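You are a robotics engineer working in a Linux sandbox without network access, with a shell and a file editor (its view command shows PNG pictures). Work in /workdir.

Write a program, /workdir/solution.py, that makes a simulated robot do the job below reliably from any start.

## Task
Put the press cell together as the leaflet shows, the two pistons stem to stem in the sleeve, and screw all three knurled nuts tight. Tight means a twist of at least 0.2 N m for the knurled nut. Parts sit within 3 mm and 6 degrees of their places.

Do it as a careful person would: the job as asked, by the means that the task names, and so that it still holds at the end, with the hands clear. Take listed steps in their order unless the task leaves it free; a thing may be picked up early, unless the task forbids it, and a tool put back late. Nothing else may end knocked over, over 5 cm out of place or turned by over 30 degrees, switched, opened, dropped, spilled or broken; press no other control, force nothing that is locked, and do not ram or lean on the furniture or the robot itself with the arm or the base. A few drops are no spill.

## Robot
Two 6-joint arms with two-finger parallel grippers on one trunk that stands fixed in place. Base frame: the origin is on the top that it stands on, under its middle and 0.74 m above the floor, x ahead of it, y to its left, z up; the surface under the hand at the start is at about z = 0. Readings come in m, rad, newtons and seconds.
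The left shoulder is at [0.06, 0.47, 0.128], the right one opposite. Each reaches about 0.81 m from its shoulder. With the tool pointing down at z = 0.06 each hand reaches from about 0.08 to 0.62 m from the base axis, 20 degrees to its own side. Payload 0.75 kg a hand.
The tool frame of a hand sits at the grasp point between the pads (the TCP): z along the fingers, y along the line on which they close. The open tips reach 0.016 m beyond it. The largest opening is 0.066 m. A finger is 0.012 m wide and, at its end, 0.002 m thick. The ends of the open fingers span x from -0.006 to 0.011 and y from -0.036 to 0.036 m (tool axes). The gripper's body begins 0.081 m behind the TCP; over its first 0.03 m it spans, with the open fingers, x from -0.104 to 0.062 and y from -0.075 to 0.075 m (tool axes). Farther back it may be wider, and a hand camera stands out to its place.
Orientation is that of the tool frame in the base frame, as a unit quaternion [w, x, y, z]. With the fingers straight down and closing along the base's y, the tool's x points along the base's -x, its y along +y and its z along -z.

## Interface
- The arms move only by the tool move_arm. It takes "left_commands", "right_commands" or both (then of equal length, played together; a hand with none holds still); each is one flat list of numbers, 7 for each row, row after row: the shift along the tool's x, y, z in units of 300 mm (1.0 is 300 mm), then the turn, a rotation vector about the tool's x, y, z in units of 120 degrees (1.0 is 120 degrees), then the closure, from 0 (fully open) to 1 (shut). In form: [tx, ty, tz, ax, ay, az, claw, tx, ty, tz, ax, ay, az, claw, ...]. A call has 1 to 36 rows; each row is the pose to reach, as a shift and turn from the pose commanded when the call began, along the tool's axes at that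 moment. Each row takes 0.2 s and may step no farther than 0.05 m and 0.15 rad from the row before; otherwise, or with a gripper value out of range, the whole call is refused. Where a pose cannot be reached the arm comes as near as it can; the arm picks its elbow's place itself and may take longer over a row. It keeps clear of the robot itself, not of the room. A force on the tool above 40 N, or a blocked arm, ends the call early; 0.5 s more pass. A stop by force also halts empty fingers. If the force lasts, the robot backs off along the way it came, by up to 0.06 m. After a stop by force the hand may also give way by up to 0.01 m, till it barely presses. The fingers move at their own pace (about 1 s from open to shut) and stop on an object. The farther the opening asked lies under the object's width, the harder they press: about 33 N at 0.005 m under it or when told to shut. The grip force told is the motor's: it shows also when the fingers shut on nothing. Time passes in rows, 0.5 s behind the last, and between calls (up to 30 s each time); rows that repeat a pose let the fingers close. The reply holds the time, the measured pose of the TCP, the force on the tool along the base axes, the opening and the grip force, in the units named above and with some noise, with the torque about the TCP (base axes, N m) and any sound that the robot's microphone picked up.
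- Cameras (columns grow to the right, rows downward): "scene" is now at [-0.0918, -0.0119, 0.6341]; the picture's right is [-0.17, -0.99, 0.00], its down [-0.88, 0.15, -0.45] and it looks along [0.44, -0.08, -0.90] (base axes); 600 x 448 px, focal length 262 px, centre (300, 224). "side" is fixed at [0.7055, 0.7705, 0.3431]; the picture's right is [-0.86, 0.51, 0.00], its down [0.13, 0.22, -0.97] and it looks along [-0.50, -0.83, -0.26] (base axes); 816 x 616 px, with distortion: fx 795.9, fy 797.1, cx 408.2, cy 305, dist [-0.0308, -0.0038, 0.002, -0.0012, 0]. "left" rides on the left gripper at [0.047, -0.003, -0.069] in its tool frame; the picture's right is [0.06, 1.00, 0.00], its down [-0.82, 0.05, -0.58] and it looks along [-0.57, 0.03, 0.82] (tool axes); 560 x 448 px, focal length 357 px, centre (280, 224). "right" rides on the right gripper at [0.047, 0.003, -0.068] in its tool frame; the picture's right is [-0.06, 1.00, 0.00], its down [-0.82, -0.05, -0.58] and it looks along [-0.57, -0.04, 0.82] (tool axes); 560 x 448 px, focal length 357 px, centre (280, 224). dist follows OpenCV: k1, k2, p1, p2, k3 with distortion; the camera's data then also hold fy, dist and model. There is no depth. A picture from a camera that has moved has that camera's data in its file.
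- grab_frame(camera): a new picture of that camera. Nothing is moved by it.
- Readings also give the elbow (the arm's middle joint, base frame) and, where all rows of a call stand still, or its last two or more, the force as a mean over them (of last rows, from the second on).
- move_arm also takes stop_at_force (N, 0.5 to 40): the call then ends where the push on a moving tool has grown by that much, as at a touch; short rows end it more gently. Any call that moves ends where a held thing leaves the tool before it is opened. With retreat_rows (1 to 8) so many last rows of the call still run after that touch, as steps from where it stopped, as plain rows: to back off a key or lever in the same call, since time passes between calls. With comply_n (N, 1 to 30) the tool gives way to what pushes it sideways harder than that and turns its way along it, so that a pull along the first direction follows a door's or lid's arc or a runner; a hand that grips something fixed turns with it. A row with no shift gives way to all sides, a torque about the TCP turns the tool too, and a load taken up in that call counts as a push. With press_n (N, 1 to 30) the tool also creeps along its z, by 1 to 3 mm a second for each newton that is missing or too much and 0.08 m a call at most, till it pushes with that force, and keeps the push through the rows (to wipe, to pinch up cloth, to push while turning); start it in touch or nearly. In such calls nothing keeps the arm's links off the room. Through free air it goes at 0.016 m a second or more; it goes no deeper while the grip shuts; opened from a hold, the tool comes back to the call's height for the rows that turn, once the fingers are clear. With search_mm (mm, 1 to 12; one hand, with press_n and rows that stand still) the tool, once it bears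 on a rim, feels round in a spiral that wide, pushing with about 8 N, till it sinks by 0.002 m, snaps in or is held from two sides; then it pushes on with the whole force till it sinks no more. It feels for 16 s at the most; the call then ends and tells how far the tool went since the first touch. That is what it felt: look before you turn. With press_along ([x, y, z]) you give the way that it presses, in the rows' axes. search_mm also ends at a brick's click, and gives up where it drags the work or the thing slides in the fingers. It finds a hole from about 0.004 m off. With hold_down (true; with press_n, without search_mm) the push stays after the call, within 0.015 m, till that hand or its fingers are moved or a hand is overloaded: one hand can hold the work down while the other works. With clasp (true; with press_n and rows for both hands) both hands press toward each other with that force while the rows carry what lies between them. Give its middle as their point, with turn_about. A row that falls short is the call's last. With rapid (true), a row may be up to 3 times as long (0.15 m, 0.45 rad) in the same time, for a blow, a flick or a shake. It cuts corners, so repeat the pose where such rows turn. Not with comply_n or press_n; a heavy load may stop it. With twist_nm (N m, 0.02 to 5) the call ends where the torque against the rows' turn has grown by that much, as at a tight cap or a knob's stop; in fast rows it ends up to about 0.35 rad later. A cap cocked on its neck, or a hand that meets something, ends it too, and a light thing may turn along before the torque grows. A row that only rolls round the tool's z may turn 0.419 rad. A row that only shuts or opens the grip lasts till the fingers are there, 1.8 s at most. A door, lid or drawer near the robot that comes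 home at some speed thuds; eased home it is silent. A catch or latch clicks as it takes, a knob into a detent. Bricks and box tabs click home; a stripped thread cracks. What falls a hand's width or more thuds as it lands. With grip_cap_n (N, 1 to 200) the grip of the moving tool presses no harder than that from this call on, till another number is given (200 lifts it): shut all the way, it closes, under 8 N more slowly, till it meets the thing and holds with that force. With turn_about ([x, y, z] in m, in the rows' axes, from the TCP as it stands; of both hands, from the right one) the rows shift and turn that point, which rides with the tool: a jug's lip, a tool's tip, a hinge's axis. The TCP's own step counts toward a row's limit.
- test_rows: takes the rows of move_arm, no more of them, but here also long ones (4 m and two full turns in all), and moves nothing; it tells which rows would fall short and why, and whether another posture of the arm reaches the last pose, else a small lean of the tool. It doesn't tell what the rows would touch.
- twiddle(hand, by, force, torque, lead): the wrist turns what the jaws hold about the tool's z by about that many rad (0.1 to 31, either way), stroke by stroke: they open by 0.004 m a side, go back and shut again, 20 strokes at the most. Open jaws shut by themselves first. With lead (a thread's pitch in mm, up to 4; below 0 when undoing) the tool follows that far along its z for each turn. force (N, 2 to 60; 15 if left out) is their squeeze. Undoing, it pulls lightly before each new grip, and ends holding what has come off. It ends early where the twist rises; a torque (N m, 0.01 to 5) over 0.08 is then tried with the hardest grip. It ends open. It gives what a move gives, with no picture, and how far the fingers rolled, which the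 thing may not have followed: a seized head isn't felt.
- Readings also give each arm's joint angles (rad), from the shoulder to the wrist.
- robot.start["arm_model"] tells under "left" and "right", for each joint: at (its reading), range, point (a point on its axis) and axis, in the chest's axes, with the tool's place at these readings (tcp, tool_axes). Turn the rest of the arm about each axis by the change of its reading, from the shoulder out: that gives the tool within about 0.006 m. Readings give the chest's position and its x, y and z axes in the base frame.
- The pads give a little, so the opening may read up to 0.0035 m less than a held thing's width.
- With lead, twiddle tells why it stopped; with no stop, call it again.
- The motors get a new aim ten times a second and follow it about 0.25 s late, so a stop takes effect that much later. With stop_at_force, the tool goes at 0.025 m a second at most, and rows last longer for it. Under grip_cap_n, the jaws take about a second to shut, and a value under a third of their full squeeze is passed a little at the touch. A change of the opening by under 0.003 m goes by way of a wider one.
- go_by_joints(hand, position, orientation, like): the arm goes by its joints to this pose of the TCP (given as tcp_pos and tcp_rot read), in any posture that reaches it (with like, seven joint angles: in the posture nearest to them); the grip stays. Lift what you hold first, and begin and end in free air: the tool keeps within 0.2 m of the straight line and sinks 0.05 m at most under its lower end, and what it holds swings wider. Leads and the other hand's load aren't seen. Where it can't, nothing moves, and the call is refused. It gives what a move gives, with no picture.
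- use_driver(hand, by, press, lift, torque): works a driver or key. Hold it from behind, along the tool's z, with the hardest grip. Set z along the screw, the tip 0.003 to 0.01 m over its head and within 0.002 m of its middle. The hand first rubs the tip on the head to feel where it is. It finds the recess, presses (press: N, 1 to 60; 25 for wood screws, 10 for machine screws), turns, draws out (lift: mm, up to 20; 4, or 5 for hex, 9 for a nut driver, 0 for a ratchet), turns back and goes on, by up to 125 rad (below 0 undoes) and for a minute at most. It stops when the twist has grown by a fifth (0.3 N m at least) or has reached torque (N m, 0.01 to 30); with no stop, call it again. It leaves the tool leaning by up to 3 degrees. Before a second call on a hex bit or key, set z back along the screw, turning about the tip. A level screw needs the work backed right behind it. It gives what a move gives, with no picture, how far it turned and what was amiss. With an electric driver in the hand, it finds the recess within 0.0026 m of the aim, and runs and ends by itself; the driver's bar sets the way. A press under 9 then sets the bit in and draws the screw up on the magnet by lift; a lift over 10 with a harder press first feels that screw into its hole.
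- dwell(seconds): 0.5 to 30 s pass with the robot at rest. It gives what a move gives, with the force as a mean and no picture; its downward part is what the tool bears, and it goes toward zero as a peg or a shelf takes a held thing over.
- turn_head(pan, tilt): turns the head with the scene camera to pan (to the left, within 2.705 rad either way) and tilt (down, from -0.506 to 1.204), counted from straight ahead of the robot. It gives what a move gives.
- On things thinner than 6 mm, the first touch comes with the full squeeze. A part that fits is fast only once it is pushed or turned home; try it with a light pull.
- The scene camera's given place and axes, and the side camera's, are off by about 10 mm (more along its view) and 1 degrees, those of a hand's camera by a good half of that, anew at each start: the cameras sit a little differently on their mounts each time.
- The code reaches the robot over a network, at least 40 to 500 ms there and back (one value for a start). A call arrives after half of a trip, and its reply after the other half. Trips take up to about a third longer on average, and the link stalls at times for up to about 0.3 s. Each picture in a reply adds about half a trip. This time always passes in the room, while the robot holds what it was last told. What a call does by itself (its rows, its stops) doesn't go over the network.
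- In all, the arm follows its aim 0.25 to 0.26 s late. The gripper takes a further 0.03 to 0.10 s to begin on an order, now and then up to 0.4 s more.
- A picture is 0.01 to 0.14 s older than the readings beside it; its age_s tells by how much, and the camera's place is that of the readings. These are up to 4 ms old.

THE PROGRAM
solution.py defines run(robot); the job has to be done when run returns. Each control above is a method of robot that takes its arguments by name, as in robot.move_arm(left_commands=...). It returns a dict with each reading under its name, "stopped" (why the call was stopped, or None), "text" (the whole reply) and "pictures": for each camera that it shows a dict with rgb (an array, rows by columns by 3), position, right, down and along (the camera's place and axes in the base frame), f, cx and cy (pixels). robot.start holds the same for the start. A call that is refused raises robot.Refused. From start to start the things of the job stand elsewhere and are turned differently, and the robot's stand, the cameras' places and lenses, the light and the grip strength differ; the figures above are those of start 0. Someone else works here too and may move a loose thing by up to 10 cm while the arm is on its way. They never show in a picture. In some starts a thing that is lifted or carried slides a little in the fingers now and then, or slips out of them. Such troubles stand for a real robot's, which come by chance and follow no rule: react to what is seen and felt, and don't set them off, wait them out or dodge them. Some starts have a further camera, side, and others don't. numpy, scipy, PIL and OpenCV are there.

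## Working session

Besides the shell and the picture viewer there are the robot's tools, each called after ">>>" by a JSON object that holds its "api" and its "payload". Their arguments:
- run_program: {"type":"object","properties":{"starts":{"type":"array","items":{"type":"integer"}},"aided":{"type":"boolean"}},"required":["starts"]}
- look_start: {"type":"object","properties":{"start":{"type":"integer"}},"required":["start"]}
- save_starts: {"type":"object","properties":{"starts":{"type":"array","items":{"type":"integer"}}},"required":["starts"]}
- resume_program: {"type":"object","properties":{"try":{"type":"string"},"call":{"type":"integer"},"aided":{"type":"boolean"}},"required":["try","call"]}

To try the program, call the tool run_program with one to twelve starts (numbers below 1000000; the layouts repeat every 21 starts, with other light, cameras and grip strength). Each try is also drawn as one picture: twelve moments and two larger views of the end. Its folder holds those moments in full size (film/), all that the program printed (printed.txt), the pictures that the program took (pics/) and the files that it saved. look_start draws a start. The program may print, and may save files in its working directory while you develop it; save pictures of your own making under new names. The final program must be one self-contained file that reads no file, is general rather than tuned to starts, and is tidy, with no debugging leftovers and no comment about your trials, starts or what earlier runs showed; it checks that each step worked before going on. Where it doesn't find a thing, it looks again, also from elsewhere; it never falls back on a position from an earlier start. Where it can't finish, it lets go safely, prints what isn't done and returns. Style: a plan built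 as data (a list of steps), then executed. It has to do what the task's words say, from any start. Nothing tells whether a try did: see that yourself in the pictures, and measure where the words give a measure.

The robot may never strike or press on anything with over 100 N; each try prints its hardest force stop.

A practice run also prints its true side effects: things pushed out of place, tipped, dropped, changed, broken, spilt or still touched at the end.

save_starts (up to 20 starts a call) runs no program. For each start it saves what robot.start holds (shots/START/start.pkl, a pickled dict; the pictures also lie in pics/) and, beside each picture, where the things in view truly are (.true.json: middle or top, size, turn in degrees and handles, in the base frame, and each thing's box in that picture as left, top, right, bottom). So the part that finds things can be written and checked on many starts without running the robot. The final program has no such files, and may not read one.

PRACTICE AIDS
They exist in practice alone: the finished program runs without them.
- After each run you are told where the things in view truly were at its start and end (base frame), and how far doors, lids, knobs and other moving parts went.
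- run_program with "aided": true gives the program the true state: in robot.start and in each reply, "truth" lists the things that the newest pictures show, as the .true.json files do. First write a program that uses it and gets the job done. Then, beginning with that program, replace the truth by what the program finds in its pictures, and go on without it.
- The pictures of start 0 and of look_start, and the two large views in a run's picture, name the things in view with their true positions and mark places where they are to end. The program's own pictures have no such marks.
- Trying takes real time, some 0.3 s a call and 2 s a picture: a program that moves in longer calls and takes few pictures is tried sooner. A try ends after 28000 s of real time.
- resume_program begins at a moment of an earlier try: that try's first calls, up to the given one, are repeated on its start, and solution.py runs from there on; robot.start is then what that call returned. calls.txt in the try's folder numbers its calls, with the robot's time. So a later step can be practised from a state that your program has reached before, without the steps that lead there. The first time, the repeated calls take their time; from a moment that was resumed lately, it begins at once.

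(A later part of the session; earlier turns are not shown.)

```bash
cd /workdir && cat src/00_head.py src/10_kin.py src/20_shapes.py src/21_parts.py
```

```text
"""Assemble the press cell as the leaflet shows and screw its three nuts tight."""
import functools
import itertools
import operator
from collections import Counter, namedtuple

import cv2
import numpy as np
from scipy.optimize import least_squares
from scipy.spatial.transform import Rotation

MM = 0.001
DEG = np.pi / 180
UP = np.array([0.0, 0.0, 1.0])
DICE = np.random.default_rng(0)
norm = np.linalg.norm


class Trouble(Exception):
    """A step did not work; the message tells what was seen or felt."""


# ---------------------------------------------------------------- poses

def turn(axis, angle):
    """Rotation matrices about axis 0, 1 or 2, for one angle or an array of them."""
    c, s = np.cos(angle), np.sin(angle)
    i, j = (axis + 1) % 3, (axis + 2) % 3
    R = np.zeros(np.shape(angle) + (3, 3))
    R[..., axis, axis] = 1
    R[..., i, i], R[..., i, j], R[..., j, i], R[..., j, j] = c, -s, s, c
    return R


def pose(R=np.eye(3), p=(0.0, 0.0, 0.0)):
    T = np.zeros(np.broadcast_shapes(np.shape(R)[:-2], np.shape(p)[:-1]) + (4, 4))
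    T[..., :3, :3], T[..., :3, 3], T[..., 3, 3] = R, p, 1
    return T


def inv(T):
    R = np.swapaxes(T[..., :3, :3], -1, -2)
    return pose(R, -(R @ T[..., :3, 3:])[..., 0])


def shifted(T, by):
    return pose(p=by) @ T


def apply(T, points):
    return points @ np.swapaxes(T[..., :3, :3], -1, -2) + T[..., None, :3, 3]


def point(T, p):
    return T[..., :3, :3] @ np.asarray(p, float) + T[..., :3, 3]


def rotvec(R):
    return Rotation.from_matrix(R).as_rotvec()


def rotmat(v):
    return Rotation.from_rotvec(v).as_matrix()


def to_six(T):
    return np.concatenate([T[..., :3, 3], rotvec(T[..., :3, :3])], -1)


def from_six(x):
    return pose(rotmat(x[..., 3:]), x[..., :3])


def rigid(T):
    """A pose freed of rounding errors."""
    return from_six(to_six(T))


def wrap(angle, period=2 * np.pi):
    return (angle + period / 2) % period - period / 2


def heading(v):
    return np.arctan2(v[1], v[0])


def flat(angle):
    return np.array([np.cos(angle), np.sin(angle), 0.0])


def levelled(T):
    """A pose set down flat on the table."""
    return pose(turn(2, heading(T[:3, 0])), T[:3, 3] * [1, 1, 0])


def swing(a, b):
    """The smallest rotation that takes direction a to direction b."""
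    axis = np.cross(a, b)
    return rotmat(axis / (norm(axis) + 1e-12) * np.arctan2(norm(axis), np.dot(a, b)))


# ---------------------------------------------------------------- the robot's build

SIDE = {'left': 1.0, 'right': -1.0}
UPPER_ARM, ELBOW_BEND, FOREARM, HAND = 0.30585, 0.19595, 0.3, 0.1997
LOW = np.array([-3.054, -1.815, 0.035, -3.054, -1.832, -3.054])
HIGH = np.array([3.054, 1.221, 3.106, 3.054, 2.199, 3.054])
WRIST_TO_TOOL = turn(1, np.pi / 2)
OPEN = 0.066
TIP = np.array([3.0, 0.0, 16.5]) * MM       # middle of the finger ends, tool frame


class Build:
    """An arm's geometry: the pose of its shoulder, and the true angles where its joints read zero."""

    def __init__(self, side, root=None, zeros=np.zeros(6)):
        self.sign, self.zeros = -SIDE[side], zeros
        self.root = pose(p=[0.06, 0.47 * SIDE[side], 0.128]) if root is None else root

    def chain(self, q):
        """Points on the six joint axes, the axes and the tool pose, for joint readings q (..., 6)."""
        q, s = np.moveaxis(q + self.zeros, -1, 0), self.sign
        waist = self.root[:3, :3] @ turn(2, s * q[0])
        fore = waist @ turn(1, q[1] + q[2] - np.pi / 2)
        rolled = fore @ turn(0, s * q[3])
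        R = rolled @ turn(1, q[4]) @ turn(0, s * q[5]) @ WRIST_TO_TOOL
        elbow = self.root[:3, 3] + (waist @ turn(1, q[1] + ELBOW_BEND))[..., 2] * UPPER_ARM
        wrist = elbow + fore[..., 0] * FOREARM
        shoulder = np.broadcast_to(self.root[:3, 3], elbow.shape)
        points = np.stack([shoulder, shoulder, elbow, wrist, wrist, wrist], -2)
        axes = np.stack([s * waist[..., 2], waist[..., 1], waist[..., 1],
                         s * fore[..., 0], rolled[..., 1], s * R[..., 2]], -2)
        return points, axes, pose(R, wrist + R[..., 2] * HAND)

    def tool(self, q):
        return self.chain(q)[2]

    def joints(self, T, branch):
        """Joint readings for tool poses T with the wrist bent down (branch 1) or up (-1); nan if too far."""
        T, s = inv(self.root) @ T, self.sign
        w = T[..., :3, 3] - T[..., :3, 2] * HAND
        out, far = np.hypot(w[..., 0], w[..., 1]), norm(w, axis=-1)
        with np.errstate(invalid='ignore'):
            at_root = np.arccos((UPPER_ARM**2 + far**2 - FOREARM**2) / (2 * UPPER_ARM * far))
            at_elbow = np.arccos((UPPER_ARM**2 + FOREARM**2 - far**2) / (2 * UPPER_ARM * FOREARM))
        waist = np.arctan2(w[..., 1], w[..., 0])
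        lift = np.arctan2(out, w[..., 2]) - at_root - ELBOW_BEND
        bend = np.pi - at_elbow + ELBOW_BEND
        M = turn(1, np.pi / 2 - lift - bend) @ turn(2, -waist) @ T[..., :3, :3] @ WRIST_TO_TOOL.T
        return np.stack([s * waist, lift, bend,
                         s * np.arctan2(branch * M[..., 1, 0], -branch * M[..., 2, 0]),
                         branch * np.arccos(np.clip(M[..., 0, 0], -1, 1)),
                         s * np.arctan2(branch * M[..., 0, 1], branch * M[..., 0, 2])], -1) - self.zeros

    def joints_near(self, T, q):
        """The joint readings for T that lie nearest to q."""
        steps = wrap(np.array([self.joints(T, branch) for branch in (1, -1)]) - q)
        step = steps[np.argmin(norm(steps, axis=1))]
        bend = q[4] + step[4] + self.zeros[4]
        if abs(bend) < 0.03:                # straight wrist: only the sum of the two rolls counts
            step[3:] = 0, step[4] + bend * (np.cos(step[3]) - 1), wrap(step[3] + step[5])
        return q + step

    def weight_torques(self, q):
        """The torques (N m) that the arm's own weight puts on its joints."""
        points, axes, T = self.chain(q)
        root, elbow, wrist = points[..., 0, :], points[..., 2, :], points[..., 3, :]
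        masses = [(0.8, root + 0.7 * (elbow - root), 2), (0.85, elbow + 0.62 * (wrist - elbow), 3),
                  (0.25, point(T, [0, 0, -0.13]), 5), (0.6, point(T, [-0.025, 0, -0.09]), 6)]
        return sum((np.cross(at[..., None, :] - points, -9.81 * kg * UP) * axes).sum(-1)
                   * (np.arange(6) < joints) for kg, at, joints in masses)


def joint_room(q):
    return np.nan_to_num(np.minimum(q - LOW, HIGH - q).min(-1), nan=-1.0)


def comfortable(q, room=0.1):
    """Whether postures are clear of the joints' ends, of a straight elbow and of a straight wrist."""
    return (joint_room(q) > room) & (q[..., 2] > 0.4) & (np.abs(q[..., 4]) > 0.14 + room)


def skin(sections, gap=6.0):
    """Points on a body given by rectangular sections (x0, x1, y0, y1, mm behind the finger ends)."""
    def span(a, b, length):
        return np.linspace(a, b, int(np.ceil(length / gap)) + 1)

    sections, points = np.array(sections, float), []
    for a, b in zip(sections, sections[1:]):
        for x0, x1, y0, y1, back in span(a, b, np.abs(b - a).max()):
            points += [(x, y, -back) for x in span(x0, x1, x1 - x0) for y in span(y0, y1, y1 - y0)
                       if x in (x0, x1) or y in (y0, y1) or back == sections[0, 4]]
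    return np.unique(points, axis=0) * MM + TIP * UP


FINGER = skin([(-2, 8, 0, 2, 0), (-20, 20, 5, 24.5, 50), (-27, 27, 7, 26, 66), (-20, 20, 8, 26.5, 90)], 5.0)
PALM = np.vstack([
    skin([(-17, 19, -75, 75, 91), (-17, 19, -75, 75, 115)], 7.0),                       # rail
    skin([(-32, 32, -60, 60, 108), (-32, 32, -60, 60, 115)], 8.0),                      # back plate
    skin([(-39, -24, -15, 15, 103), (-39, -24, -15, 15, 120)]),                         # motor
    skin([(-104, -39, -24, 24, 113), (-116, -39, -24, 24, 140), (-80, -39, -24, 24, 156)], 8.0),
    skin([(17, 40, -3, 3, 99), (17, 40, -3, 3, 105)]),                                  # camera stalk
    skin([(52, 56, -9, 9, 90), (39, 62, -9, 9, 100), (48, 52, -9, 9, 111)])])           # camera
HAND_BALLS = np.array([                                                                 # x, y, z, radius
    (0, -60, -87, 27), (0, 60, -87, 27), (0, -25, -87, 36), (0, 25, -87, 36), (50, 0, -84, 16),
    (-88, 0, -117, 36), (-45, 0, -110, 30), (-8, 0, -125, 36), (-8, 0, -160, 42)]) * MM
FINGER_BALLS = np.array([(3, 3, 8, 11), (2, 8, -10, 17), (0, 14, -32, 25), (0, 17, -55, 31)]) * MM


def both_fingers(finger, width):
    one = finger + np.eye(finger.shape[1])[1] * width / 2
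    return np.vstack([one, one * (1 - 2 * np.eye(finger.shape[1])[1])])


@functools.lru_cache
def hand_patches(width):
    """The hand's outline in small patches of points, with the centre and radius of each patch."""
    points = np.vstack([PALM, both_fingers(FINGER, width)])
    cell = np.unique(points // (22 * MM), axis=0, return_inverse=True)[1].ravel()
    patches = np.array([np.resize(points[cell == k], (np.bincount(cell).max(), 3)) for k in range(cell.max() + 1)])
    centres = (patches.min(1) + patches.max(1)) / 2
    return patches, centres, norm(patches - centres[:, None], axis=2).max(1)

# ---------------------------------------------------------------- the parts' shapes

class Shape:
    """Turned bodies with upright axes, given in mm.

    A turned body is (x, y, profile); the profile lists (radius, z) with the solid on its left.
    """

    def __init__(self, bodies):
        self.walls = np.array([(x, y, *a, *b) for x, y, profile in bodies
                               for a, b in zip(profile, profile[1:])], float) * MM
        self.height = self.walls[:, [3, 5]].max()
        rims = np.unique(np.vstack([self.walls[:, :4], self.walls[:, [0, 1, 4, 5]]]), axis=0)
        self.rims = rims[rims[:, 2] > 0]
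        self.cloud = self.creases(4 * MM)[0]
        self.radius = norm(self.cloud[:, :2], axis=1).max()

    def creases(self, gap):
        """Points on all sharp edges, and the edges' directions there."""
        lines = []
        for x, y, r, z in self.rims:
            a = np.linspace(0, 2 * np.pi, max(8, int(2 * np.pi * r / gap)), endpoint=False)
            lines.append((np.c_[x + r * np.cos(a), y + r * np.sin(a), z + 0 * a], np.c_[-np.sin(a), np.cos(a), 0 * a]))
        return joined(lines)

    def edges(self, eye, gap):
        """The edges that show from the eye: the contour, and more sparsely the creases within it."""
        lines = [self.creases(gap)]
        for x, y, r, foot, r_top, top in self.walls:
            far = np.hypot(eye[0] - x, eye[1] - y)
            if r == r_top and top > foot and far > 1.1 * r:
                for a in heading(eye[:2] - (x, y)) + np.arccos(r / far) * np.array([-1, 1]):
                    lines.append(polyline(np.array([(x, y, foot), (x, y, top)]) + r * flat(a), gap))
        points, along = joined(lines)
        shown = ~self.hides(points, eye)
        spare = shown & (np.arange(len(points)) % 3 > 0) & (along[:, 2] == 0)
        shown[spare] = ~self.hides(points[spare] + (points[spare] - eye) * 0.5 * MM / norm(eye), eye)
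        return points[shown], along[shown]

    def hides(self, points, eye):
        """Whether a turned body stands between each point and the eye."""
        x, y, r0, z0, r1, z1 = self.walls.T
        length = np.hypot(r1 - r0, z1 - z0)
        a, b = (z1 - z0) / length, (r0 - r1) / length
        ray = (eye - points) / norm(eye - points, axis=1, keepdims=True)
        ox, oy, oz, (vx, vy, vz) = points[:, :1] - x, points[:, 1:2] - y, points[:, 2:] - z0, ray.T[..., None]
        c0, c1 = a * r0 - b * oz, -b * vz
        square = a * a * (vx * vx + vy * vy) - c1 * c1 + 1e-15
        half = a * a * (ox * vx + oy * vy) - c0 * c1
        root = np.sqrt(np.maximum(half * half - square * (a * a * (ox * ox + oy * oy) - c0 * c0), 0))
        t = np.stack([-half - root, root - half]) / square
        dr, dz = np.hypot(ox + t * vx, oy + t * vy) - r0, oz + t * vz
        run = a * dz - b * dr
        return ((t > 0.3 * MM) & (t < norm(eye - points, axis=1, keepdims=True))
                & (np.abs(a * dr + b * dz) < 1e-6) & (run > 0) & (run < length)).any((0, 2))


class Plate(Shape):
    """A flat plate with an outline that is wholly in sight from its middle, and round holes; in mm."""

    def __init__(self, outline, thickness, holes, bore):
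        self.corners = np.array([(*corner, 0) for corner in outline + outline[:1]]) * MM
        super().__init__([(x, y, [(bore, thickness), (0, 0)]) for x, y in holes])

    def creases(self, gap):
        return joined([super().creases(gap)] + [polyline(self.corners + z * UP, gap) for z in (0, self.height)])

    def edges(self, eye, gap):
        points, along = self.creases(gap)
        shown = (points[:, 2] > self.height / 2) | ((np.cross(along, UP) * (eye - points)).sum(1) > 0)
        return points[shown], along[shown]

    def hides(self, points, eye):
        edge = polyline(self.corners, 2 * MM)[0]
        share = (np.array([[0], [self.height]]) - points[:, 2]) / (eye[2] - points[:, 2] + 1e-9)
        x, y, _ = np.moveaxis(points + share[..., None] * (eye - points), -1, 0)
        extent = np.interp(np.arctan2(y, x), heading(edge.T), norm(edge, axis=1), period=2 * np.pi)
        return ((share > 0) & (share < 1) & (np.hypot(x, y) < extent)).any(0)


def joined(lines):
    return tuple(np.vstack(column) for column in zip(*lines))


def polyline(corners, gap):
    """Evenly spread points on a chain of straight lines, and the lines' directions there."""
    lines = []
    for a, b in zip(corners, corners[1:]):
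        count = max(1, int(norm(b - a) / gap))
        lines.append((a + (np.arange(count)[:, None] + 0.5) / count * (b - a),
                      np.tile((b - a) / norm(b - a), (count, 1))))
    return joined(lines)


class Lines:
    """A thing known by some straight edges that always show."""

    def __init__(self, *chains):
        self.chains = [np.array(corners, float) for corners in chains]

    def edges(self, eye, gap):
        return joined([polyline(corners, gap) for corners in self.chains])


class Group:
    """Shapes that stand together, each at its pose."""

    def __init__(self, members):
        self.members = members

    def edges(self, eye, gap):
        lines = []
        for shape, at in self.members:
            points, along = shape.edges(point(inv(at), eye), gap * norm(eye - at[:3, 3]) / norm(eye))
            points, along = apply(at, points), along @ at[:3, :3].T
            shown = in_sight(points, eye, [member for member in self.members if member[1] is not at])
            lines.append((points[shown], along[shown]))
        return joined(lines)


def in_sight(points, eye, solids):
    """Which points are hidden from the eye by none of the solids, each a shape and its pose."""
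    shown = np.ones(len(points), bool)
    for solid, at in solids:
        shown[shown] = ~solid.hides(apply(inv(at), points[shown]), point(inv(at), eye))
    return shown


def turned(*profile):
    return Shape([(0, 0, profile)])


def tube(bore, r, top):
    return turned((bore + 1.25, 0), (r - 0.5, 0), (r, 0.6), (r, top - 0.6), (r - 0.5, top), (bore + 1.25, top),
                  (bore, top - 1.4), (bore, 1.4), (bore + 1.25, 0))


POSTS = np.array([44 * flat((90 + 120 * k) * DEG)[:2] for k in range(3)])       # mm
POST = [(3.85, 14), (3.85, 94.3), (7.55, 94.3), (7.55, 102.3), (3.85, 102.3), (3.85, 123.4), (3.1, 124.3),
        (0, 124.3)]
PLATE_THIRD = [(50, -10.6), (54.6, -6), (54.6, 6), (50, 10.6)] + [
    21 * flat(a * DEG)[:2] for a in np.linspace(30.3, 89.7, 6)]
BASE = Shape([(0, 0, [(0, 3), (54.9, 3), (54.9, 13), (54, 14), (0, 14)])] + [(x, y, POST) for x, y in POSTS])
SHAPES = {
    'cup': turned((0, 0), (19.1, 0), (20, 0.9), (20, 11.35), (19.5, 12), (16.35, 12), (15.3, 10.85),
                  (15.3, 8.3), (0, 8.3)),
    'piston': turned((0, 0), (14.1, 0), (15, 1), (15, 13), (14.1, 14), (6, 14), (6, 35), (5.1, 36), (0, 36)),
    'sleeve': tube(6.2, 12, 40),
    'jacket': tube(12.3, 19, 30),
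    'nut': turned((0, 0), (8, 0), (8, 6.2), (12.8, 6.2), (12.8, 18), (4.4, 18), (0, 7)),
    'plate': Plate([turn(2, heading(post))[:2, :2] @ corner for post in POSTS for corner in PLATE_THIRD],
                   12, POSTS, 6),
}
FINGER_EDGES = Lines(*[
    (np.array(edge) * MM + TIP + (0, OPEN / 2, 0)) * (1, side, 1) for side in (-1, 1)
    for edge in ([(5.3, 2.31, -1.5), (12.13, 17.74, -36)], [(-5.46, 0.15, -1.5), (-23.07, 5.05, -50)],
                 [(-3.6, 0, 0), (3.7, 0, 0)])])
# The tilts (degrees) at which a part can rest on the table; a piston can also rest on head and stem.
TILTS = {'cup': (0, 180, 90), 'piston': (0, 180, 90, 112.2), 'sleeve': (0, 90), 'jacket': (0, 90),
         'nut': (0, 180, 90), 'plate': (0,)}


def lowest(kind, at):
    return apply(at, SHAPES[kind].cloud)[:, 2].min()


def resting(kind, spot, tilt, bearing=0.0):
    """The pose of a part that rests on the table with its middle over a spot."""
    T = pose(turn(2, bearing) @ turn(1, tilt * DEG), [*spot[:2], 0]) @ pose(p=-SHAPES[kind].height / 2 * UP)
    return shifted(T, -lowest(kind, T) * UP)


def upside_down(kind):
    return pose(turn(1, np.pi), SHAPES[kind].height * UP)


def symmetries(kind):
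    """Moves that bring a part onto itself."""
    spins = pose(turn(2, np.arange(0, 360, 120 if kind == 'plate' else 6) * DEG))
    return np.vstack([spins, spins @ upside_down(kind)]) if kind in ('sleeve', 'jacket') else spins


def drums_round(shape, at):
    """Upright drums (x, y, radius, foot, top) that contain a shape."""
    if not isinstance(shape, Plate) and abs(at[2, 2]) > 0.995:
        return [(*point(at, (x, y, z0))[:2], r, *sorted(point(at, (x, y, z))[2] for z in (z0 - MM, z1 + MM)))
                for x, y, r, z0, r1, z1 in shape.walls if r == r1 and z1 > z0]
    cloud, middle = apply(at, shape.cloud), point(at, shape.height / 2 * UP)[:2]
    return [(*middle, norm(cloud[:, :2] - middle, axis=1).max(), cloud[:, 2].min(), cloud[:, 2].max())]


class Part:
    def __init__(self, kind, at):
        self.kind, self.pose = kind, at
        self.shape = SHAPES[kind]
        self.seated = False
        self.threaded = False                   # a nut that has taken its thread cannot be lifted

    @property
    def middle(self):
        return point(self.pose, self.shape.height / 2 * UP)
```

```bash
cd /workdir && cat src/30_room.py src/60_arm.py
```

```text
# ---------------------------------------------------------------- obstacles and ways round them

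MAST = np.array([0.0, 0.0, 0.08]), np.array([-0.165, 0.0, 0.67])
FIXTURES = [(0, 0, 0.052, 0, 0.066), (0, 0, 0.037, 0, 0.102), (-0.15, 0, 0.11, 0.59, 0.76)] + [
    (x, y, r, 0, top) for y in (-0.47, 0.47)                    # upright drums: x, y, radius, foot, top
    for x, r, top in ((0.06, 0.11, 0.008), (0.06, 0.072, 0.085), (0.06, 0.055, 0.18),
                      (-0.03, 0.055, 0.065), (-0.09, 0.06, 0.065))]
LEAFLET_HALF_WIDTH, LEAFLET_DEPTH, LEAFLET_HEIGHT, LEAFLET_SLOPE = 0.21, 0.193, 0.265, 62 * DEG
AMPLE = 12 * MM                                                 # a gap that needs no second thought


def rod_distance(points, a, b):
    share = ((points - a) * (b - a)).sum(-1, keepdims=True) / ((b - a)**2).sum(-1, keepdims=True)
    return norm(points - a - np.clip(share, 0, 1) * (b - a), axis=-1)


def drum_distance(points, drums):
    """Distance from points (..., 3) to drums (..., 5)."""
    out = np.sqrt((points[..., 0] - drums[..., 0])**2 + (points[..., 1] - drums[..., 1])**2) - drums[..., 2]
    over = np.maximum(points[..., 2] - drums[..., 4], drums[..., 3] - points[..., 2])
    return np.sqrt(np.maximum(out, 0)**2 + np.maximum(over, 0)**2) + np.minimum(np.maximum(out, over), 0)


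def leaflet_distance(points, leaflet):
    """Distance to the leaflet's stand; its frame is at the middle of the lower edge, y to the back."""
    if leaflet is None:
        return np.full(points.shape[:-1], np.inf)
    x, y, z = np.moveaxis(apply(inv(leaflet), points), -1, 0)
    faces = np.stack([np.abs(x) - LEAFLET_HALF_WIDTH, y - LEAFLET_DEPTH,
                      np.maximum(z * np.cos(LEAFLET_SLOPE) - y * np.sin(LEAFLET_SLOPE),
                                 z - LEAFLET_HEIGHT)])
    return norm(np.maximum(faces, 0), axis=0) + np.minimum(faces.max(0), 0)


class Room:
    """What one arm has to keep clear of."""

    def __init__(self, build, drums, leaflet, leaflet_margin, other_chain):
        self.build, self.leaflet, self.leaflet_margin = build, leaflet, leaflet_margin
        self.drums = np.array(FIXTURES + drums)
        self.tall_drums = np.array([drum for drum in FIXTURES[:3] + drums if drum[4] > 0.06])
        points, _, T = other_chain
        self.rods = [(*MAST, 0.03), (points[0], points[2], 0.08), (points[2], points[3], 0.07),
                     (points[3], point(T, [0, 0, -0.07]), 0.13)]

    def robot_distance(self, points):
        gaps = [rod_distance(points, a, b) - r for a, b, r in self.rods]
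        return np.min([*gaps, leaflet_distance(points, self.leaflet) - self.leaflet_margin], 0)

    def link_gap(self, q):
        """Least gap (m) of the links, of the hand to its own arm and of the wrist to the waist's axis."""
        points, axes, T = self.build.chain(q)
        root, elbow, wrist = (points[..., k, None, :] for k in (0, 2, 3))
        upper, fore = np.linspace(0.45, 1, 5)[:, None], np.linspace(0.14, 1, 7)[:, None]
        centres = np.concatenate([root + upper * (elbow - root), elbow + fore * (wrist - elbow)], -2)
        radii = np.r_[[0.06] * 5, [0.045] * 7]
        behind_mast = np.maximum(centres[..., 0] + 0.15, -self.build.sign * centres[..., 1])
        gaps = [self.robot_distance(centres), centres[..., 2] - 0.02, behind_mast,
                drum_distance(centres[..., None, :], self.tall_drums).min(-1)]
        hand = apply(T, HAND_BALLS[:-2, :3])
        own = np.minimum(rod_distance(hand, root, elbow) - 0.04, rod_distance(hand, elbow, wrist) - 0.03)
        ahead = ((wrist - root)[..., 0, :] * np.cross(axes[..., 1, :], UP)).sum(-1)
        return np.min([(np.min(gaps, 0) - radii).min(-1), (own - HAND_BALLS[:-2, 3]).min(-1), ahead - 0.06], 0)

    def ball_gap(self, T, balls, floor=0.0):
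        """Least gap of balls (x, y, z, radius) that ride with the tool at poses T."""
        centres = apply(T, balls[:, :3])
        gaps = [self.robot_distance(centres), centres[..., 2] - floor,
                drum_distance(centres[..., None, :], self.drums).min(-1)]
        return (np.min(gaps, 0) - balls[:, 3]).min(-1)

    def hand_gap(self, T, width):
        """The gap of the hand's true outline at each pose T, up to AMPLE; the finger ends get 4 mm more."""
        patches, centres, radii = hand_patches(round(width, 3))
        grace = 4 * MM * (patches[..., 2] > 0)
        drums = self.drums[drum_distance(T[:, None, :3, 3], self.drums).min(0) < 0.17]
        centres, gaps = apply(T, centres), np.minimum(AMPLE, self.ball_gap(T, HAND_BALLS[-2:]))
        i, j, k = np.nonzero(drum_distance(centres[..., None, :], drums) - radii[:, None] < AMPLE)
        np.minimum.at(gaps, i, (drum_distance(apply(T[i], patches[j]), drums[k, None]) + grace[j]).min(1))
        i, j = np.nonzero(np.minimum(self.robot_distance(centres), centres[..., 2]) - radii < AMPLE)
        points = apply(T[i], patches[j])
        np.minimum.at(gaps, i, (np.minimum(self.robot_distance(points), points[..., 2]) + grace[j]).min(1))
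        return gaps

    def way(self, start, goal, balls):
        """Joint postures from start to goal whose straight connections are clear, or None."""
        def gap(q):
            return np.minimum(self.link_gap(q), self.ball_gap(self.build.tool(q), balls, floor=0.03))

        def clear(a, b):
            q = np.linspace(a, b, int(np.abs((b - a) * lever).sum() / 0.015) + 2)
            twists = abs(b[3] - a[3]) > 1.5 * abs(b[4] - a[4]) + 0.3 and np.abs(q[:, 4]).min() < 0.18
            return not twists and (gap(q) >= needed(q)).all()   # a straight wrist loses track of its roll

        def needed(q):                      # near either end, no more room than that end has
            away = norm((q[:, None] - ends) * lever, axis=-1)
            return np.minimum(0.02, (end_gaps - 0.003 + slope * away).min(-1))

        lever = np.array([0.5, 0.5, 0.4, 0.2, 0.2, 0.1])
        ends = np.array([start, goal])
        end_gaps, slope = gap(ends), 0.25
        if clear(start, goal):
            return [start, goal]
        for spread, slope in ((0.12, 0.25), (0.3, 0.25), (0.2, 0.08), (0.7, 0.08), (0.3, 0.02)):
            share = np.clip(DICE.uniform(-0.3, 1.3, (150, 1)) + DICE.normal(0, spread, (150, 6)), 0, 1)
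            nodes = start + share * (goal - start) + spread * DICE.normal(
                [0, -1, -1, 0, 1, 0], [0.5, 1.5, 1.5, 0.5, 1.5, 0.5], (150, 6))
            nodes = np.vstack([ends, nodes[(gap(nodes) >= needed(nodes)) & comfortable(nodes)]])
            length = norm((nodes[:, None] - nodes) * lever, axis=-1) + 0.03
            cost, before = np.full(length.shape, np.inf), {0: None}
            cost[0, 1:] = length[0, 1:]
            for _ in range(1200):
                i, j = np.unravel_index(np.argmin(cost + 1.5 * length[1]), cost.shape)
                so_far, cost[i, j] = cost[i, j], np.inf
                if np.isinf(so_far):
                    break
                if not clear(nodes[i], nodes[j]):
                    continue
                before[j] = i
                if j == 1:
                    route = [1]
                    while before[route[0]] is not None:
                        route.insert(0, before[route[0]])
                    return list(nodes[route])
                cost[j] = so_far + length[j]
                cost[:, list(before)] = np.inf
        return None



# ---------------------------------------------------------------- moving an arm

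SAG = np.array([0, 3.1, 1.5, 9.5, 7.5, 10]) * 1e-3          # rad that a joint gives to 1 N m
STICK = np.array([3.8, 9, 8.5, 3.8, 3.8, 3.8]) * 1e-3       # rad by which friction holds a joint back
STICK_UNDER_LOAD = np.array([0, 1.45, 0, 0, 0, 0]) * 1e-3   # and more of it for each N m
PARKED = np.array([0.2, -0.6, 1.7, 0, 1.7, 0])


class Arm:
    """One arm, moved by joint postures and by true tool poses."""

    def __init__(self, robot, side):
        self.robot, self.side, self.told = robot, side, Build(side)
        self.read(robot.start)
        frame = robot.grab_frame(camera=side)['pictures'][side]
        self.calibration = Calibration(side, inv(self.told.tool(self.q)) @ Picture(frame).camera)
        self.aim = None                         # the posture last commanded
        self.opening = OPEN                     # the opening last commanded
        self.part = self.grip = None            # what is in the fingers, and how it was taken
        self.hold = None                        # its pose in the tool frame
        self.free_height = 0.0                  # the height from which the tool last went down to its work

    @property
    def build(self):
        return self.calibration.build

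    @property
    def tool(self):
        return self.build.tool(self.q)

    def balls(self, width):
        """Balls (x, y, z, radius) in the tool frame that contain the hand and what it holds."""
        balls = [HAND_BALLS, both_fingers(FINGER_BALLS, width)]
        if self.part:
            cloud = apply(self.hold, self.part.shape.cloud[::6])
            balls.append(np.c_[cloud, np.full(len(cloud), 5 * MM)])
        return np.vstack(balls)

    def read(self, reply):
        w, x, y, z = reply[f'{self.side}_tcp_rot']
        T = pose(Rotation.from_quat([x, y, z, w]).as_matrix(), reply[f'{self.side}_tcp_pos'])
        self.q = self.told.joints_near(T, np.delete(reply[f'{self.side}_joint angles'], 2))
        self.width = reply[f'{self.side}_grip_width']
        return reply

    def call(self, control, **arguments):
        try:
            return self.read(control(**arguments))
        except self.robot.Refused as refusal:
            raise Trouble(f'a move of the {self.side} arm was refused: {refusal}') from refusal

    def order(self, q, step=0.0):
        """The posture to command so that the joints, coming by this step, end at q."""
        load = self.told.weight_torques(q)
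        return q - SAG * load + (STICK + STICK_UNDER_LOAD * np.abs(load)) * np.clip(step / 0.001, -1, 1)

    def relax(self):
        """Command the very posture the arm is in, which also makes the command known again."""
        aim = self.order(self.q)
        T = self.told.tool(aim)
        x, y, z, w = Rotation.from_matrix(T[:3, :3]).as_quat()
        self.call(self.robot.go_by_joints, hand=self.side, position=T[:3, 3].tolist(), orientation=[w, x, y, z],
                  like=np.insert(aim, 2, 0).tolist())
        self.aim = aim

    def play(self, postures, openings=None, **options):
        """Send postures as rows; the reply of the last call."""
        if self.aim is None:
            self.relax()
        postures = np.array(postures)
        openings = np.broadcast_to(self.opening if openings is None else openings, len(postures))
        for first in range(0, len(postures), 36):
            some = slice(first, first + 36)
            moves = to_six(inv(self.told.tool(self.aim)) @ self.told.tool(postures[some]))
            rows = np.c_[moves[:, :3] / 0.3, moves[:, 3:] / (120 * DEG), np.clip(1 - openings[some] / OPEN, 0, 1)]
            reply = self.call(self.robot.move_arm, **{f'{self.side}_commands': rows.ravel().tolist()}, **options)
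            self.aim, self.opening = postures[some][-1], openings[some][-1]
            if reply['stopped']:
                self.aim = None
                if not options:
                    raise Trouble(f"the {self.side} arm was stopped: {reply['stopped']}")
                break
            if np.abs(self.q - self.aim).max() > 0.25:
                self.aim = None
                raise Trouble(f'the {self.side} arm did not get to the posture asked for')
        return reply

    def follow(self, way, opening=None):
        """Go briskly through joint postures."""
        stops, postures = [way[0]], []
        for a, b in zip(way, way[1:]):
            if a[4] * b[4] < 0:                 # step across a straight wrist in one row
                stops += [np.where(np.arange(6) == 4, 0.06 * np.sign(end[4]), a + (b - a) * a[4] / (a[4] - b[4]))
                          for end in (a, b)]
            stops.append(b)
        for a, b in zip(stops, stops[1:]):
            T = self.told.tool(np.linspace(a, b, 21))
            pace = norm(to_six(inv(T[:-1]) @ T[1:]).reshape(-1, 2, 3), axis=2).max(0) * 20
            rows = int(max(pace[0] / 0.04, pace[1] / 0.13, np.abs(b - a).max() / 0.2)) + 1
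            postures += list(np.linspace(a, b, rows + 1)[1:])
        orders = self.order(np.array([way[0]] + postures))
        self.play([*orders, *[self.order(way[-1], way[-1] - way[-2])] * 2, orders[-1]], opening)

    def glide(self, *goals, stride=12 * MM, swivel=0.09, **options):
        """Take the tool along straight lines through true poses, by stride (m) and swivel (rad) a row."""
        postures, T = [self.q], self.tool
        for goal in goals:
            move = to_six(inv(T) @ goal)
            rows = int(max(norm(move[:3]) / stride, norm(move[3:]) / swivel)) + 1
            for k in range(rows):
                postures.append(self.build.joints_near(T @ from_six(move * (k + 1) / rows), postures[-1]))
            T = goal
        steps = np.diff(postures, axis=0)
        if joint_room(np.array(postures[1:])).min() < 0 or np.abs(steps).max() > 0.5:
            raise Trouble(f'the {self.side} arm cannot follow a straight line here')
        orders = self.order(np.array(postures[1:]), steps * 2)
        return self.play([*orders, orders[-1], orders[-1], self.order(postures[-1])], **options)

    def settle(self, goal, about=TIP, within=(0.4 * MM, 1.0 * MM), tries=3):
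        """Nudge the fewest joints that bring a point of the tool to where it is at the goal pose."""
        weight = 1 / np.array([within[0], within[0], within[1], 0.01, 0.01, 0.015])
        for _ in range(tries):
            points, axes, T = self.build.chain(self.q)
            miss = np.r_[point(goal, about) - point(T, about), rotvec(goal[:3, :3] @ T[:3, :3].T)] * weight
            if norm(miss) < 1.5:
                break
            effect = np.c_[np.cross(axes, point(T, about) - points), axes].T * weight[:, None]
            options = []
            for used in itertools.product((0, 1), repeat=6):
                J = effect * used
                step = np.linalg.solve(J.T @ J + 100 * np.eye(6), J.T @ miss)
                scatter = J * np.array([1, 2.5, 1.5, 1.5, 1.5, 1.5]) * 1e-3
                options.append((norm(J @ step - miss)**2 + (scatter**2).sum(), step))
            step = min(options, key=lambda option: option[0])[1]
            if not step.any():
                break
            self.play([self.order(self.q + step, step)] * 3 + [self.order(self.q + step)])
        return point(self.tool, about) - point(goal, about)

    def rise(self):
        """Go straight up towards free air, as far as the arm can."""
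        for height in np.arange(self.free_height - self.tool[2, 3], 5 * MM, -5 * MM):
            goal = shifted(self.tool, height * UP)
            if comfortable(self.build.joints_near(goal, self.q), 0.0):
                self.glide(goal, stride=20 * MM)
                break

    def ease(self):
        """Stop pushing against what the hand touches."""
        self.play([self.order(self.q)] * 2)

    def fingers(self, opening):
        self.play([self.order(self.q) if self.aim is None else self.aim], opening)

    def look(self):
        """A picture of the hand's camera with its true pose, the fingers left out."""
        self.frame = self.robot.grab_frame(camera=self.side)['pictures'][self.side]
        return self.picture(self.frame, self.q)

    def picture(self, frame, q):
        picture, T = Picture(frame), self.build.tool(q)
        picture.camera = T @ self.calibration.mount
        for finger in np.split(both_fingers(FINGER, self.width), 2):
            picture.cover(apply(T, finger))
        return picture
```

```bash
cd /workdir && cat src/65_grips.py src/70_bench.py src/75_routes.py
```

```text
# ---------------------------------------------------------------- ways to hold the parts

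Grip = namedtuple('Grip', 'hold width cost')    # hold: the part's pose in the tool frame
Reach = namedtuple('Reach', 'cost tool q')      # a tool pose, and the arm's posture there

# Where the fingers can take a round part, in mm: the height of the end they come over, whether that
# is its upper end, how far they reach past it and the width there.
ZONES = {
    'cup': [(12, True, 7.5, 40), (0, False, 8, 40)],
    'piston': [(36, True, 15, 12), (14, True, 11, 30), (0, False, 11, 30)],
    'sleeve': [(40, True, 15, 24)],
    'jacket': [(30, True, 15, 38)],
    'nut': [(18, True, 12, 25), (6, False, 10, 25)],
}
LEANS = (0, 10, 20, 30, 40, 50, 55, 60, 65, -15, -25, -30, -35, -40)    # degrees; above 0 the camera is beneath


def leaning(lean, reach, tip=TIP):
    """The tool pose whose finger ends reach that far under the origin, pointing down and along x."""
    slant = np.sin(lean)
    at = [slant * max(5 * MM, reach / 2), 0, 5 * MM * abs(slant) - reach]
    return pose(turn(1, np.pi - lean), at) @ pose(p=-tip)


def grips_for(kind):
    if kind == 'plate':
        return [Grip(inv(pose(turn(2, way * np.pi / 2), [0, 31 * MM, 12 * MM]) @ leaning(lean * DEG, 9 * MM)),
                     22 * MM, abs(lean) / 20) for lean in (0, 20, -20, 40) for way in (1, -1)]
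    tip = TIP * UP if kind == 'nut' else TIP    # a nut goes on the wrist's own axis
    return [Grip(inv(pose(turn(1, 0 if upper else np.pi), z * MM * UP) @ leaning(lean * DEG, reach * MM, tip)),
                 width * MM, abs(lean) / 40) for z, upper, reach, width in ZONES[kind] for lean in LEANS]


GRIPS = {kind: grips_for(kind) for kind in SHAPES}
STAND_OFF = pose(p=[0, 0, -55 * MM])            # from a grasp back to where the hand looks first
GATE = 0.14                                     # a part this high is clear of the posts
SPARE = 16 * MM                                 # how much wider than a part the fingers open


def tightness(gap):
    return np.where(gap > 3 * MM, 20 * MM / np.maximum(gap, MM), np.inf)


def turnable(room, T, q, grip):
    """Whether a hand may pass through these poses and postures while it turns a nut."""
    free = comfortable(q, 0.04) & (np.abs(q[:, 5]) < 2.9) & (q[:, 2] > 0.5)
    if free.any():
        free[free] = (room.link_gap(q[free]) > 6 * MM) & (room.hand_gap(T[free], grip.width + SPARE / 2) > 2 * MM)
    return free


def sweeps(room, T, q, grip):
    """For each of a ring of tool poses round a stud, the longest stroke (rad) that passes through it."""
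    breaks = ~turnable(room, T, q, grip) | ~(np.abs(q - np.roll(q, 1, 0)).max(1) < 0.5)
    arc = np.cumsum(breaks) % max(1, breaks.sum())
    return np.bincount(arc)[arc] * 2 * np.pi / len(T)


def best_reach(room, kind, at, grip, in_cell=False, near=None):
    """The best way for an arm to have a part at this pose in this grip, or None."""
    T = at @ symmetries(kind) @ inv(grip.hold)
    T = T[(T[:, 2, 2] < -0.35) & (np.abs(T[:, 2, 1]) < 0.09)]
    if not len(T):
        return None
    if in_cell:
        path = np.array([shifted(T, up * UP) for up in np.linspace(0, GATE - lowest(kind, at), 9)])
    else:
        path = np.array([T, T @ pose(p=STAND_OFF[:3, 3] / 2), T @ STAND_OFF, shifted(T, 45 * MM * UP)])
    q = np.concatenate([room.build.joints(path, branch) for branch in (1, -1)], 1)
    path = np.concatenate([path, path], 1)
    fine = (comfortable(q, 0.06) & (np.abs(q - q[0]).max(-1) < 1.0)).all(0)
    if not fine.any():
        return None
    costs = np.zeros(fine.sum())
    if kind == 'nut' and in_cell:               # long strokes of the wrist alone are best
        strokes = np.concatenate([sweeps(room, T, ring, grip) for ring in np.split(q[0], 2)])[fine]
        costs += np.where(strokes > 0.9, 100 / strokes, np.inf) + 100 * grip.cost
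    q, path = q[:, fine], path[:, fine]
    links = room.link_gap(q).min(0)
    costs += (0.3 * np.abs(q[0, :, 3]) + 0.1 * np.abs(q[0, :, 5]) + 0.25 / np.abs(q[..., 4]).min(0)
              + 0.3 / (q[..., 2].min(0) - 0.2) + np.maximum(0.03 - links, 0) / 0.01)
    if near is not None:
        costs += np.minimum(3 * np.abs(q[0] - near).max(1), 2)
    width = grip.width + (SPARE / 2 if in_cell else SPARE)
    bounds = costs + tightness(room.hand_gap(path[0], width)) + np.where(links > 8 * MM, 0, np.inf)
    best = Reach(np.inf, None, None)
    for k in np.argsort(bounds):
        if bounds[k] >= best.cost:
            break
        cost = costs[k] + tightness(room.hand_gap(path[:, k], width).min())
        best = min(best, Reach(cost, path[0, k], q[0, k]), key=lambda reach: reach.cost)
    return best if best.tool is not None else None


# ---------------------------------------------------------------- what is known of the bench

class Bench:
    """The arms, the base, the parts and the leaflet, as last seen."""

    def __init__(self, robot):
        self.robot = robot
        self.arms = [Arm(robot, side) for side in SIDE]
        self.calibrated = False
        self.head_error = pose()                # the head camera's true pose in its told one
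        self.base = self.leaflet = None
        self.leaflet_margin = 30 * MM
        self.table = None                       # outline (mm) of the area that is known to be table
        self.parts = []

    def in_cell(self, place):
        return norm(place[:2] - self.base[:2, 3]) < BASE.radius

    def lose(self, part):
        self.parts.remove(part)
        for arm in self.arms:
            if arm.part is part:
                arm.part = None

    def move_base(self, to):
        for part in self.parts:
            if part.seated:
                part.pose = to @ inv(self.base) @ part.pose
        self.base = to

    def room(self, arm, without=None, margin=0.0, alone=False):
        """The obstacles for an arm. With a margin, the base counts as one solid drum; alone, the other arm
        counts as parked."""
        drums = [drum for part in self.parts if part not in (without, arm.part)
                 for drum in drums_round(part.shape, part.pose)]
        if self.base is not None:
            drums += [(*self.base[:2, 3], BASE.radius + margin, 0, BASE.height + margin)] if margin \
                else drums_round(BASE, self.base)
        other = self.arms[arm is self.arms[0]]
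        return Room(arm.build, drums, self.leaflet, self.leaflet_margin,
                    other.build.chain(PARKED if alone else other.q))

    def travel(self, arm, goals, opening=None, margin=2 * MM):
        """Bring an arm through free air to the first of these postures that it can get to."""
        room, balls = self.room(arm, margin=margin), arm.balls(max(arm.width, opening or 0))
        way = next(filter(None, (room.way(arm.q, goal, balls) for goal in np.atleast_2d(goals))), None)
        if way is None:
            raise Trouble(f'no free way for the {arm.side} arm')
        arm.free_height = 0.0
        arm.follow(way, opening)
        arm.free_height = arm.tool[2, 3]

    def park(self, *arms):
        for arm in arms:
            if np.abs(arm.q - PARKED).max() > 0.1:
                self.travel(arm, PARKED)

    def clear_the_view(self):
        """Raise the hands over whatever stands on the table and park them, the outer one first."""
        for arm in sorted(self.arms, key=lambda arm: -abs(arm.tool[1, 3])):
            arm.follow([arm.q, arm.q - (0, 0.25, 0, 0, 0, 0), PARKED], OPEN)

    def take_turn(self, arm):
        self.park(*(other for other in self.arms if other is not arm))

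    def solids(self, but=None):
        """The things that may hide one another."""
        return [(part.shape, part.pose) for part in self.parts if part is not but] + [(BASE, self.base)]

    def cell(self):
        """The base with what is seated on it."""
        return Group([(BASE, pose())] + [(part.shape, inv(self.base) @ part.pose)
                                         for part in self.parts if part.seated])

    def free_spots(self, kind):
        """A few roomy places on the table, for the left arm, the right arm and both."""
        grid = np.stack(np.meshgrid(np.arange(0.1, 0.5, 0.02), np.arange(-0.5, 0.51, 0.02), [0.01]), -1).reshape(-1, 3)
        inside = np.array([cv2.pointPolygonTest(self.table, spot[:2] / MM, True) * MM for spot in grid])
        drums = np.array(FIXTURES + [(*self.base[:2, 3], BASE.radius + 0.04, 0, BASE.height)]
                         + [drum for part in self.parts for drum in drums_round(part.shape, part.pose)])
        clear = np.min([drum_distance(grid[:, None], drums).min(1), inside + 0.03,
                        leaflet_distance(grid, self.leaflet) - 0.03], 0)
        wishes = np.array([(0.25, 0, 0), (0.3, 0.17, 0), (0.3, -0.17, 0), (0.42, 0.33, 0), (0.42, -0.33, 0)])
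        best = np.unique((np.minimum(clear, 0.09) - 0.25 * norm(grid - wishes[:, None], axis=2)).argmax(1))
        return grid[best[clear[best] > SHAPES[kind].radius + 0.02]]

    def viewpoints(self, arm, target, slants, distances, margin=0.02):
        """Clear postures in which a hand's camera looks down at a place, within these slants and distances."""
        room = self.room(arm, margin=margin)
        angles = DICE.uniform([0, np.pi - slants[1], 0], [2 * np.pi, np.pi - slants[0], 2 * np.pi], (1500, 3))
        for stretch in (1.0, 1.25, 1.6):
            cameras = (pose(Rotation.from_euler('ZYZ', angles).as_matrix(), target)
                       @ pose(turn(0, -0.17), -DICE.uniform(distances[0], distances[1] * stretch, (1500, 1)) * UP))
            q = np.vstack([arm.build.joints(cameras @ inv(arm.calibration.mount), branch) for branch in (1, -1)])
            q = q[comfortable(q) & (np.abs(q[:, 3]) < 1.8) & (np.abs(q[:, 5]) < 2.2)]
            q = q[np.minimum(room.link_gap(q), room.ball_gap(arm.build.tool(q), arm.balls(OPEN), 0.04)) > 0.025]
            if len(q) > 60:
                break
        return q

    def go_and_see(self, arm, target, near=None, slants=(25 * DEG, 45 * DEG)):
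        """Bring a hand's camera to a free view of a place, in a posture near the given one; whether it can."""
        q = self.viewpoints(arm, target, slants, (0.15, 0.19))
        if not len(q):
            return False
        eyes = (arm.build.tool(q) @ arm.calibration.mount)[:, None, :3, 3]
        line = pose(p=target + (eyes - target) * np.linspace(0.25, 1, 25)[:, None])
        blocked = self.room(arm).ball_gap(line, np.array([[0, 0, 0, 0.015]])).min(1) < 0
        self.travel(arm, q[np.argsort(norm(q - (arm.q if near is None else near), axis=1) + 5 * blocked)[:3]], OPEN)
        return True

    def base_views(self, arm, count):
        """Postures, as unlike as possible, from which a hand's camera sees the base."""
        q = self.viewpoints(arm, point(self.base, 0.06 * UP), (0, 1.15), (0.17, 0.26))
        chosen = [arm.q]
        for _ in range(min(count, len(q))):
            chosen.append(q[np.argmax(norm((q[:, None] - chosen) * [3, 1, 1, 1, 1, 0.7], axis=2).min(1))])
        return min(itertools.permutations(chosen[1:]),
                   key=lambda tour: np.abs(np.diff([arm.q, *tour], axis=0)).max(1).sum())

    def calibrate(self, arm):
        """Learn an arm's true geometry; where that arm sees the base."""
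        calibration, base, shots = arm.calibration, self.base, []
        calibration.views.clear()

        def measure(frame, q, reach):
            picture = arm.picture(frame, q)
            turns = [0] if calibration.views else np.arange(-60, 60, 5) * DEG
            fit = max((picture.fit(BASE, start, [0.02] * 3 + [0.05] * 3,
                                   widths=(7, 5, 3, 2, 1.2, 0.8, 0.7)[0 if reach > 0.01 else 2:])
                       for start in picture.search(BASE, base @ pose(turn(2, turns)), reach, count=6)),
                      key=SCORE, default=Fit(base))
            log('base view %.2f' % fit.score, six(inv(base) @ fit.pose))  # dev
            if fit.score > 0.55:
                calibration.see_base(q, picture, fit)
            return fit.score > 0.55

        for goal in self.base_views(arm, 7):
            self.travel(arm, [goal, arm.q], OPEN, margin=0.02)
            arm.look()
            shots.append((arm.frame, arm.q))
            if measure(*shots[-1], reach=0.06):
                base = calibration.solve(base)[0]
        calibration.see_fingers([frame for frame, _ in shots])
        if len(calibration.views) >= 3:
            base, rough = calibration.solve(base)[0], len(calibration.views)
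            for shot in shots:
                measure(*shot, reach=0.008)
            del calibration.views[:rough]
        while len(calibration.views) >= 4:
            base, misses = calibration.solve(base)
            if misses.max() < 5:
                return base
            del calibration.views[np.argmax(misses)]
        raise Trouble(f'the {arm.side} camera does not show the base clearly')

    def calibrate_arms(self):
        """Calibrate both arms and bring them into one frame, midway between their own."""
        seen = []
        for arm in sorted(self.arms, key=lambda arm: norm(arm.build.root[:3, 3] - self.base[:3, 3])):
            self.take_turn(arm)
            self.base = self.calibrate(arm)
            seen.append((arm, self.base))
        apart = to_six(inv(seen[0][1]) @ seen[1][1])
        log('arms apart', six(from_six(apart)))  # dev
        if norm(apart[:3]) > 20 * MM or abs(apart[5]) > 3 * DEG:
            raise Trouble('the two hands saw the base in different places')
        self.base, self.calibrated = seen[0][1] @ from_six(apart / 2), True
        for arm, base in seen:
            arm.build.root = self.base @ inv(base) @ arm.build.root


# ---------------------------------------------------------------- from the table to the seat

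Leg = namedtuple('Leg', 'part arm grip rest')   # rest: where it is put down, or None for its seat
REGRASP_COST = 25


def first_leg(bench, kind, seat):
    """The first move on the best route of a part to its seat, by way of the table where it has to be
    turned over or passed to the other arm."""
    parts = [part for part in bench.parts if part.kind == kind and not part.seated]
    parts = [part for part in parts if bench.in_cell(part.middle)] or parts
    holds = list(itertools.product(bench.arms, GRIPS[kind]))

    def costs(at, part=None):
        rooms = {arm: bench.room(arm, without=part, alone=True) for arm in bench.arms}
        reaches = [best_reach(rooms[arm], kind, at, grip, bench.in_cell(at[:3, 3])) for arm, grip in holds]
        return [reach.cost + grip.cost / 2 if reach else np.inf for reach, (_, grip) in zip(reaches, holds)]

    starts, rests = np.array([costs(part.pose, part) for part in parts]), [None]
    stops, onward = np.array([costs(bench.base @ seat)]), np.zeros(1)
    if (starts + stops).min() > stops.min() + REGRASP_COST:
        for spot in bench.free_spots(kind):
            bearings = [heading(sign * (spot - arm.build.root[:3, 3])) for arm in bench.arms for sign in (1, -1)]
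            rests += [resting(kind, spot, tilt, bearing) for tilt in TILTS[kind][:3]
                      for bearing in (bearings if tilt == 90 or kind == 'plate' else [0])]
        stops = np.vstack([stops, *(costs(rest) for rest in rests[1:])])
        between = (stops[:, None] + stops).min(2) + REGRASP_COST
        onward = np.r_[0, between[1:, 0]]
        for _ in range(3):
            onward = np.minimum(onward, (between + onward).min(1))
    totals = starts[:, None] + stops + onward[:, None]
    if np.isinf(totals).all():
        raise Trouble(f'no arm can bring a {kind} to its seat')
    part, stop, hold = np.unravel_index(totals.argmin(), totals.shape)
    log('leg', kind, parts[part].middle * 1e3, holds[hold][0].side, 'grip', hold % len(GRIPS[kind]) // len(LEANS), LEANS[hold % len(GRIPS[kind]) % len(LEANS)], 'cost %.1f %.1f %.1f' % (starts[part, hold], stops[stop, hold], onward[stop]), rests[stop] if rests[stop] is None else (rests[stop][:3, 3] * 1e3, rests[stop][:3, 2]))  # dev
    return Leg(parts[part], *holds[hold], rests[stop])
```

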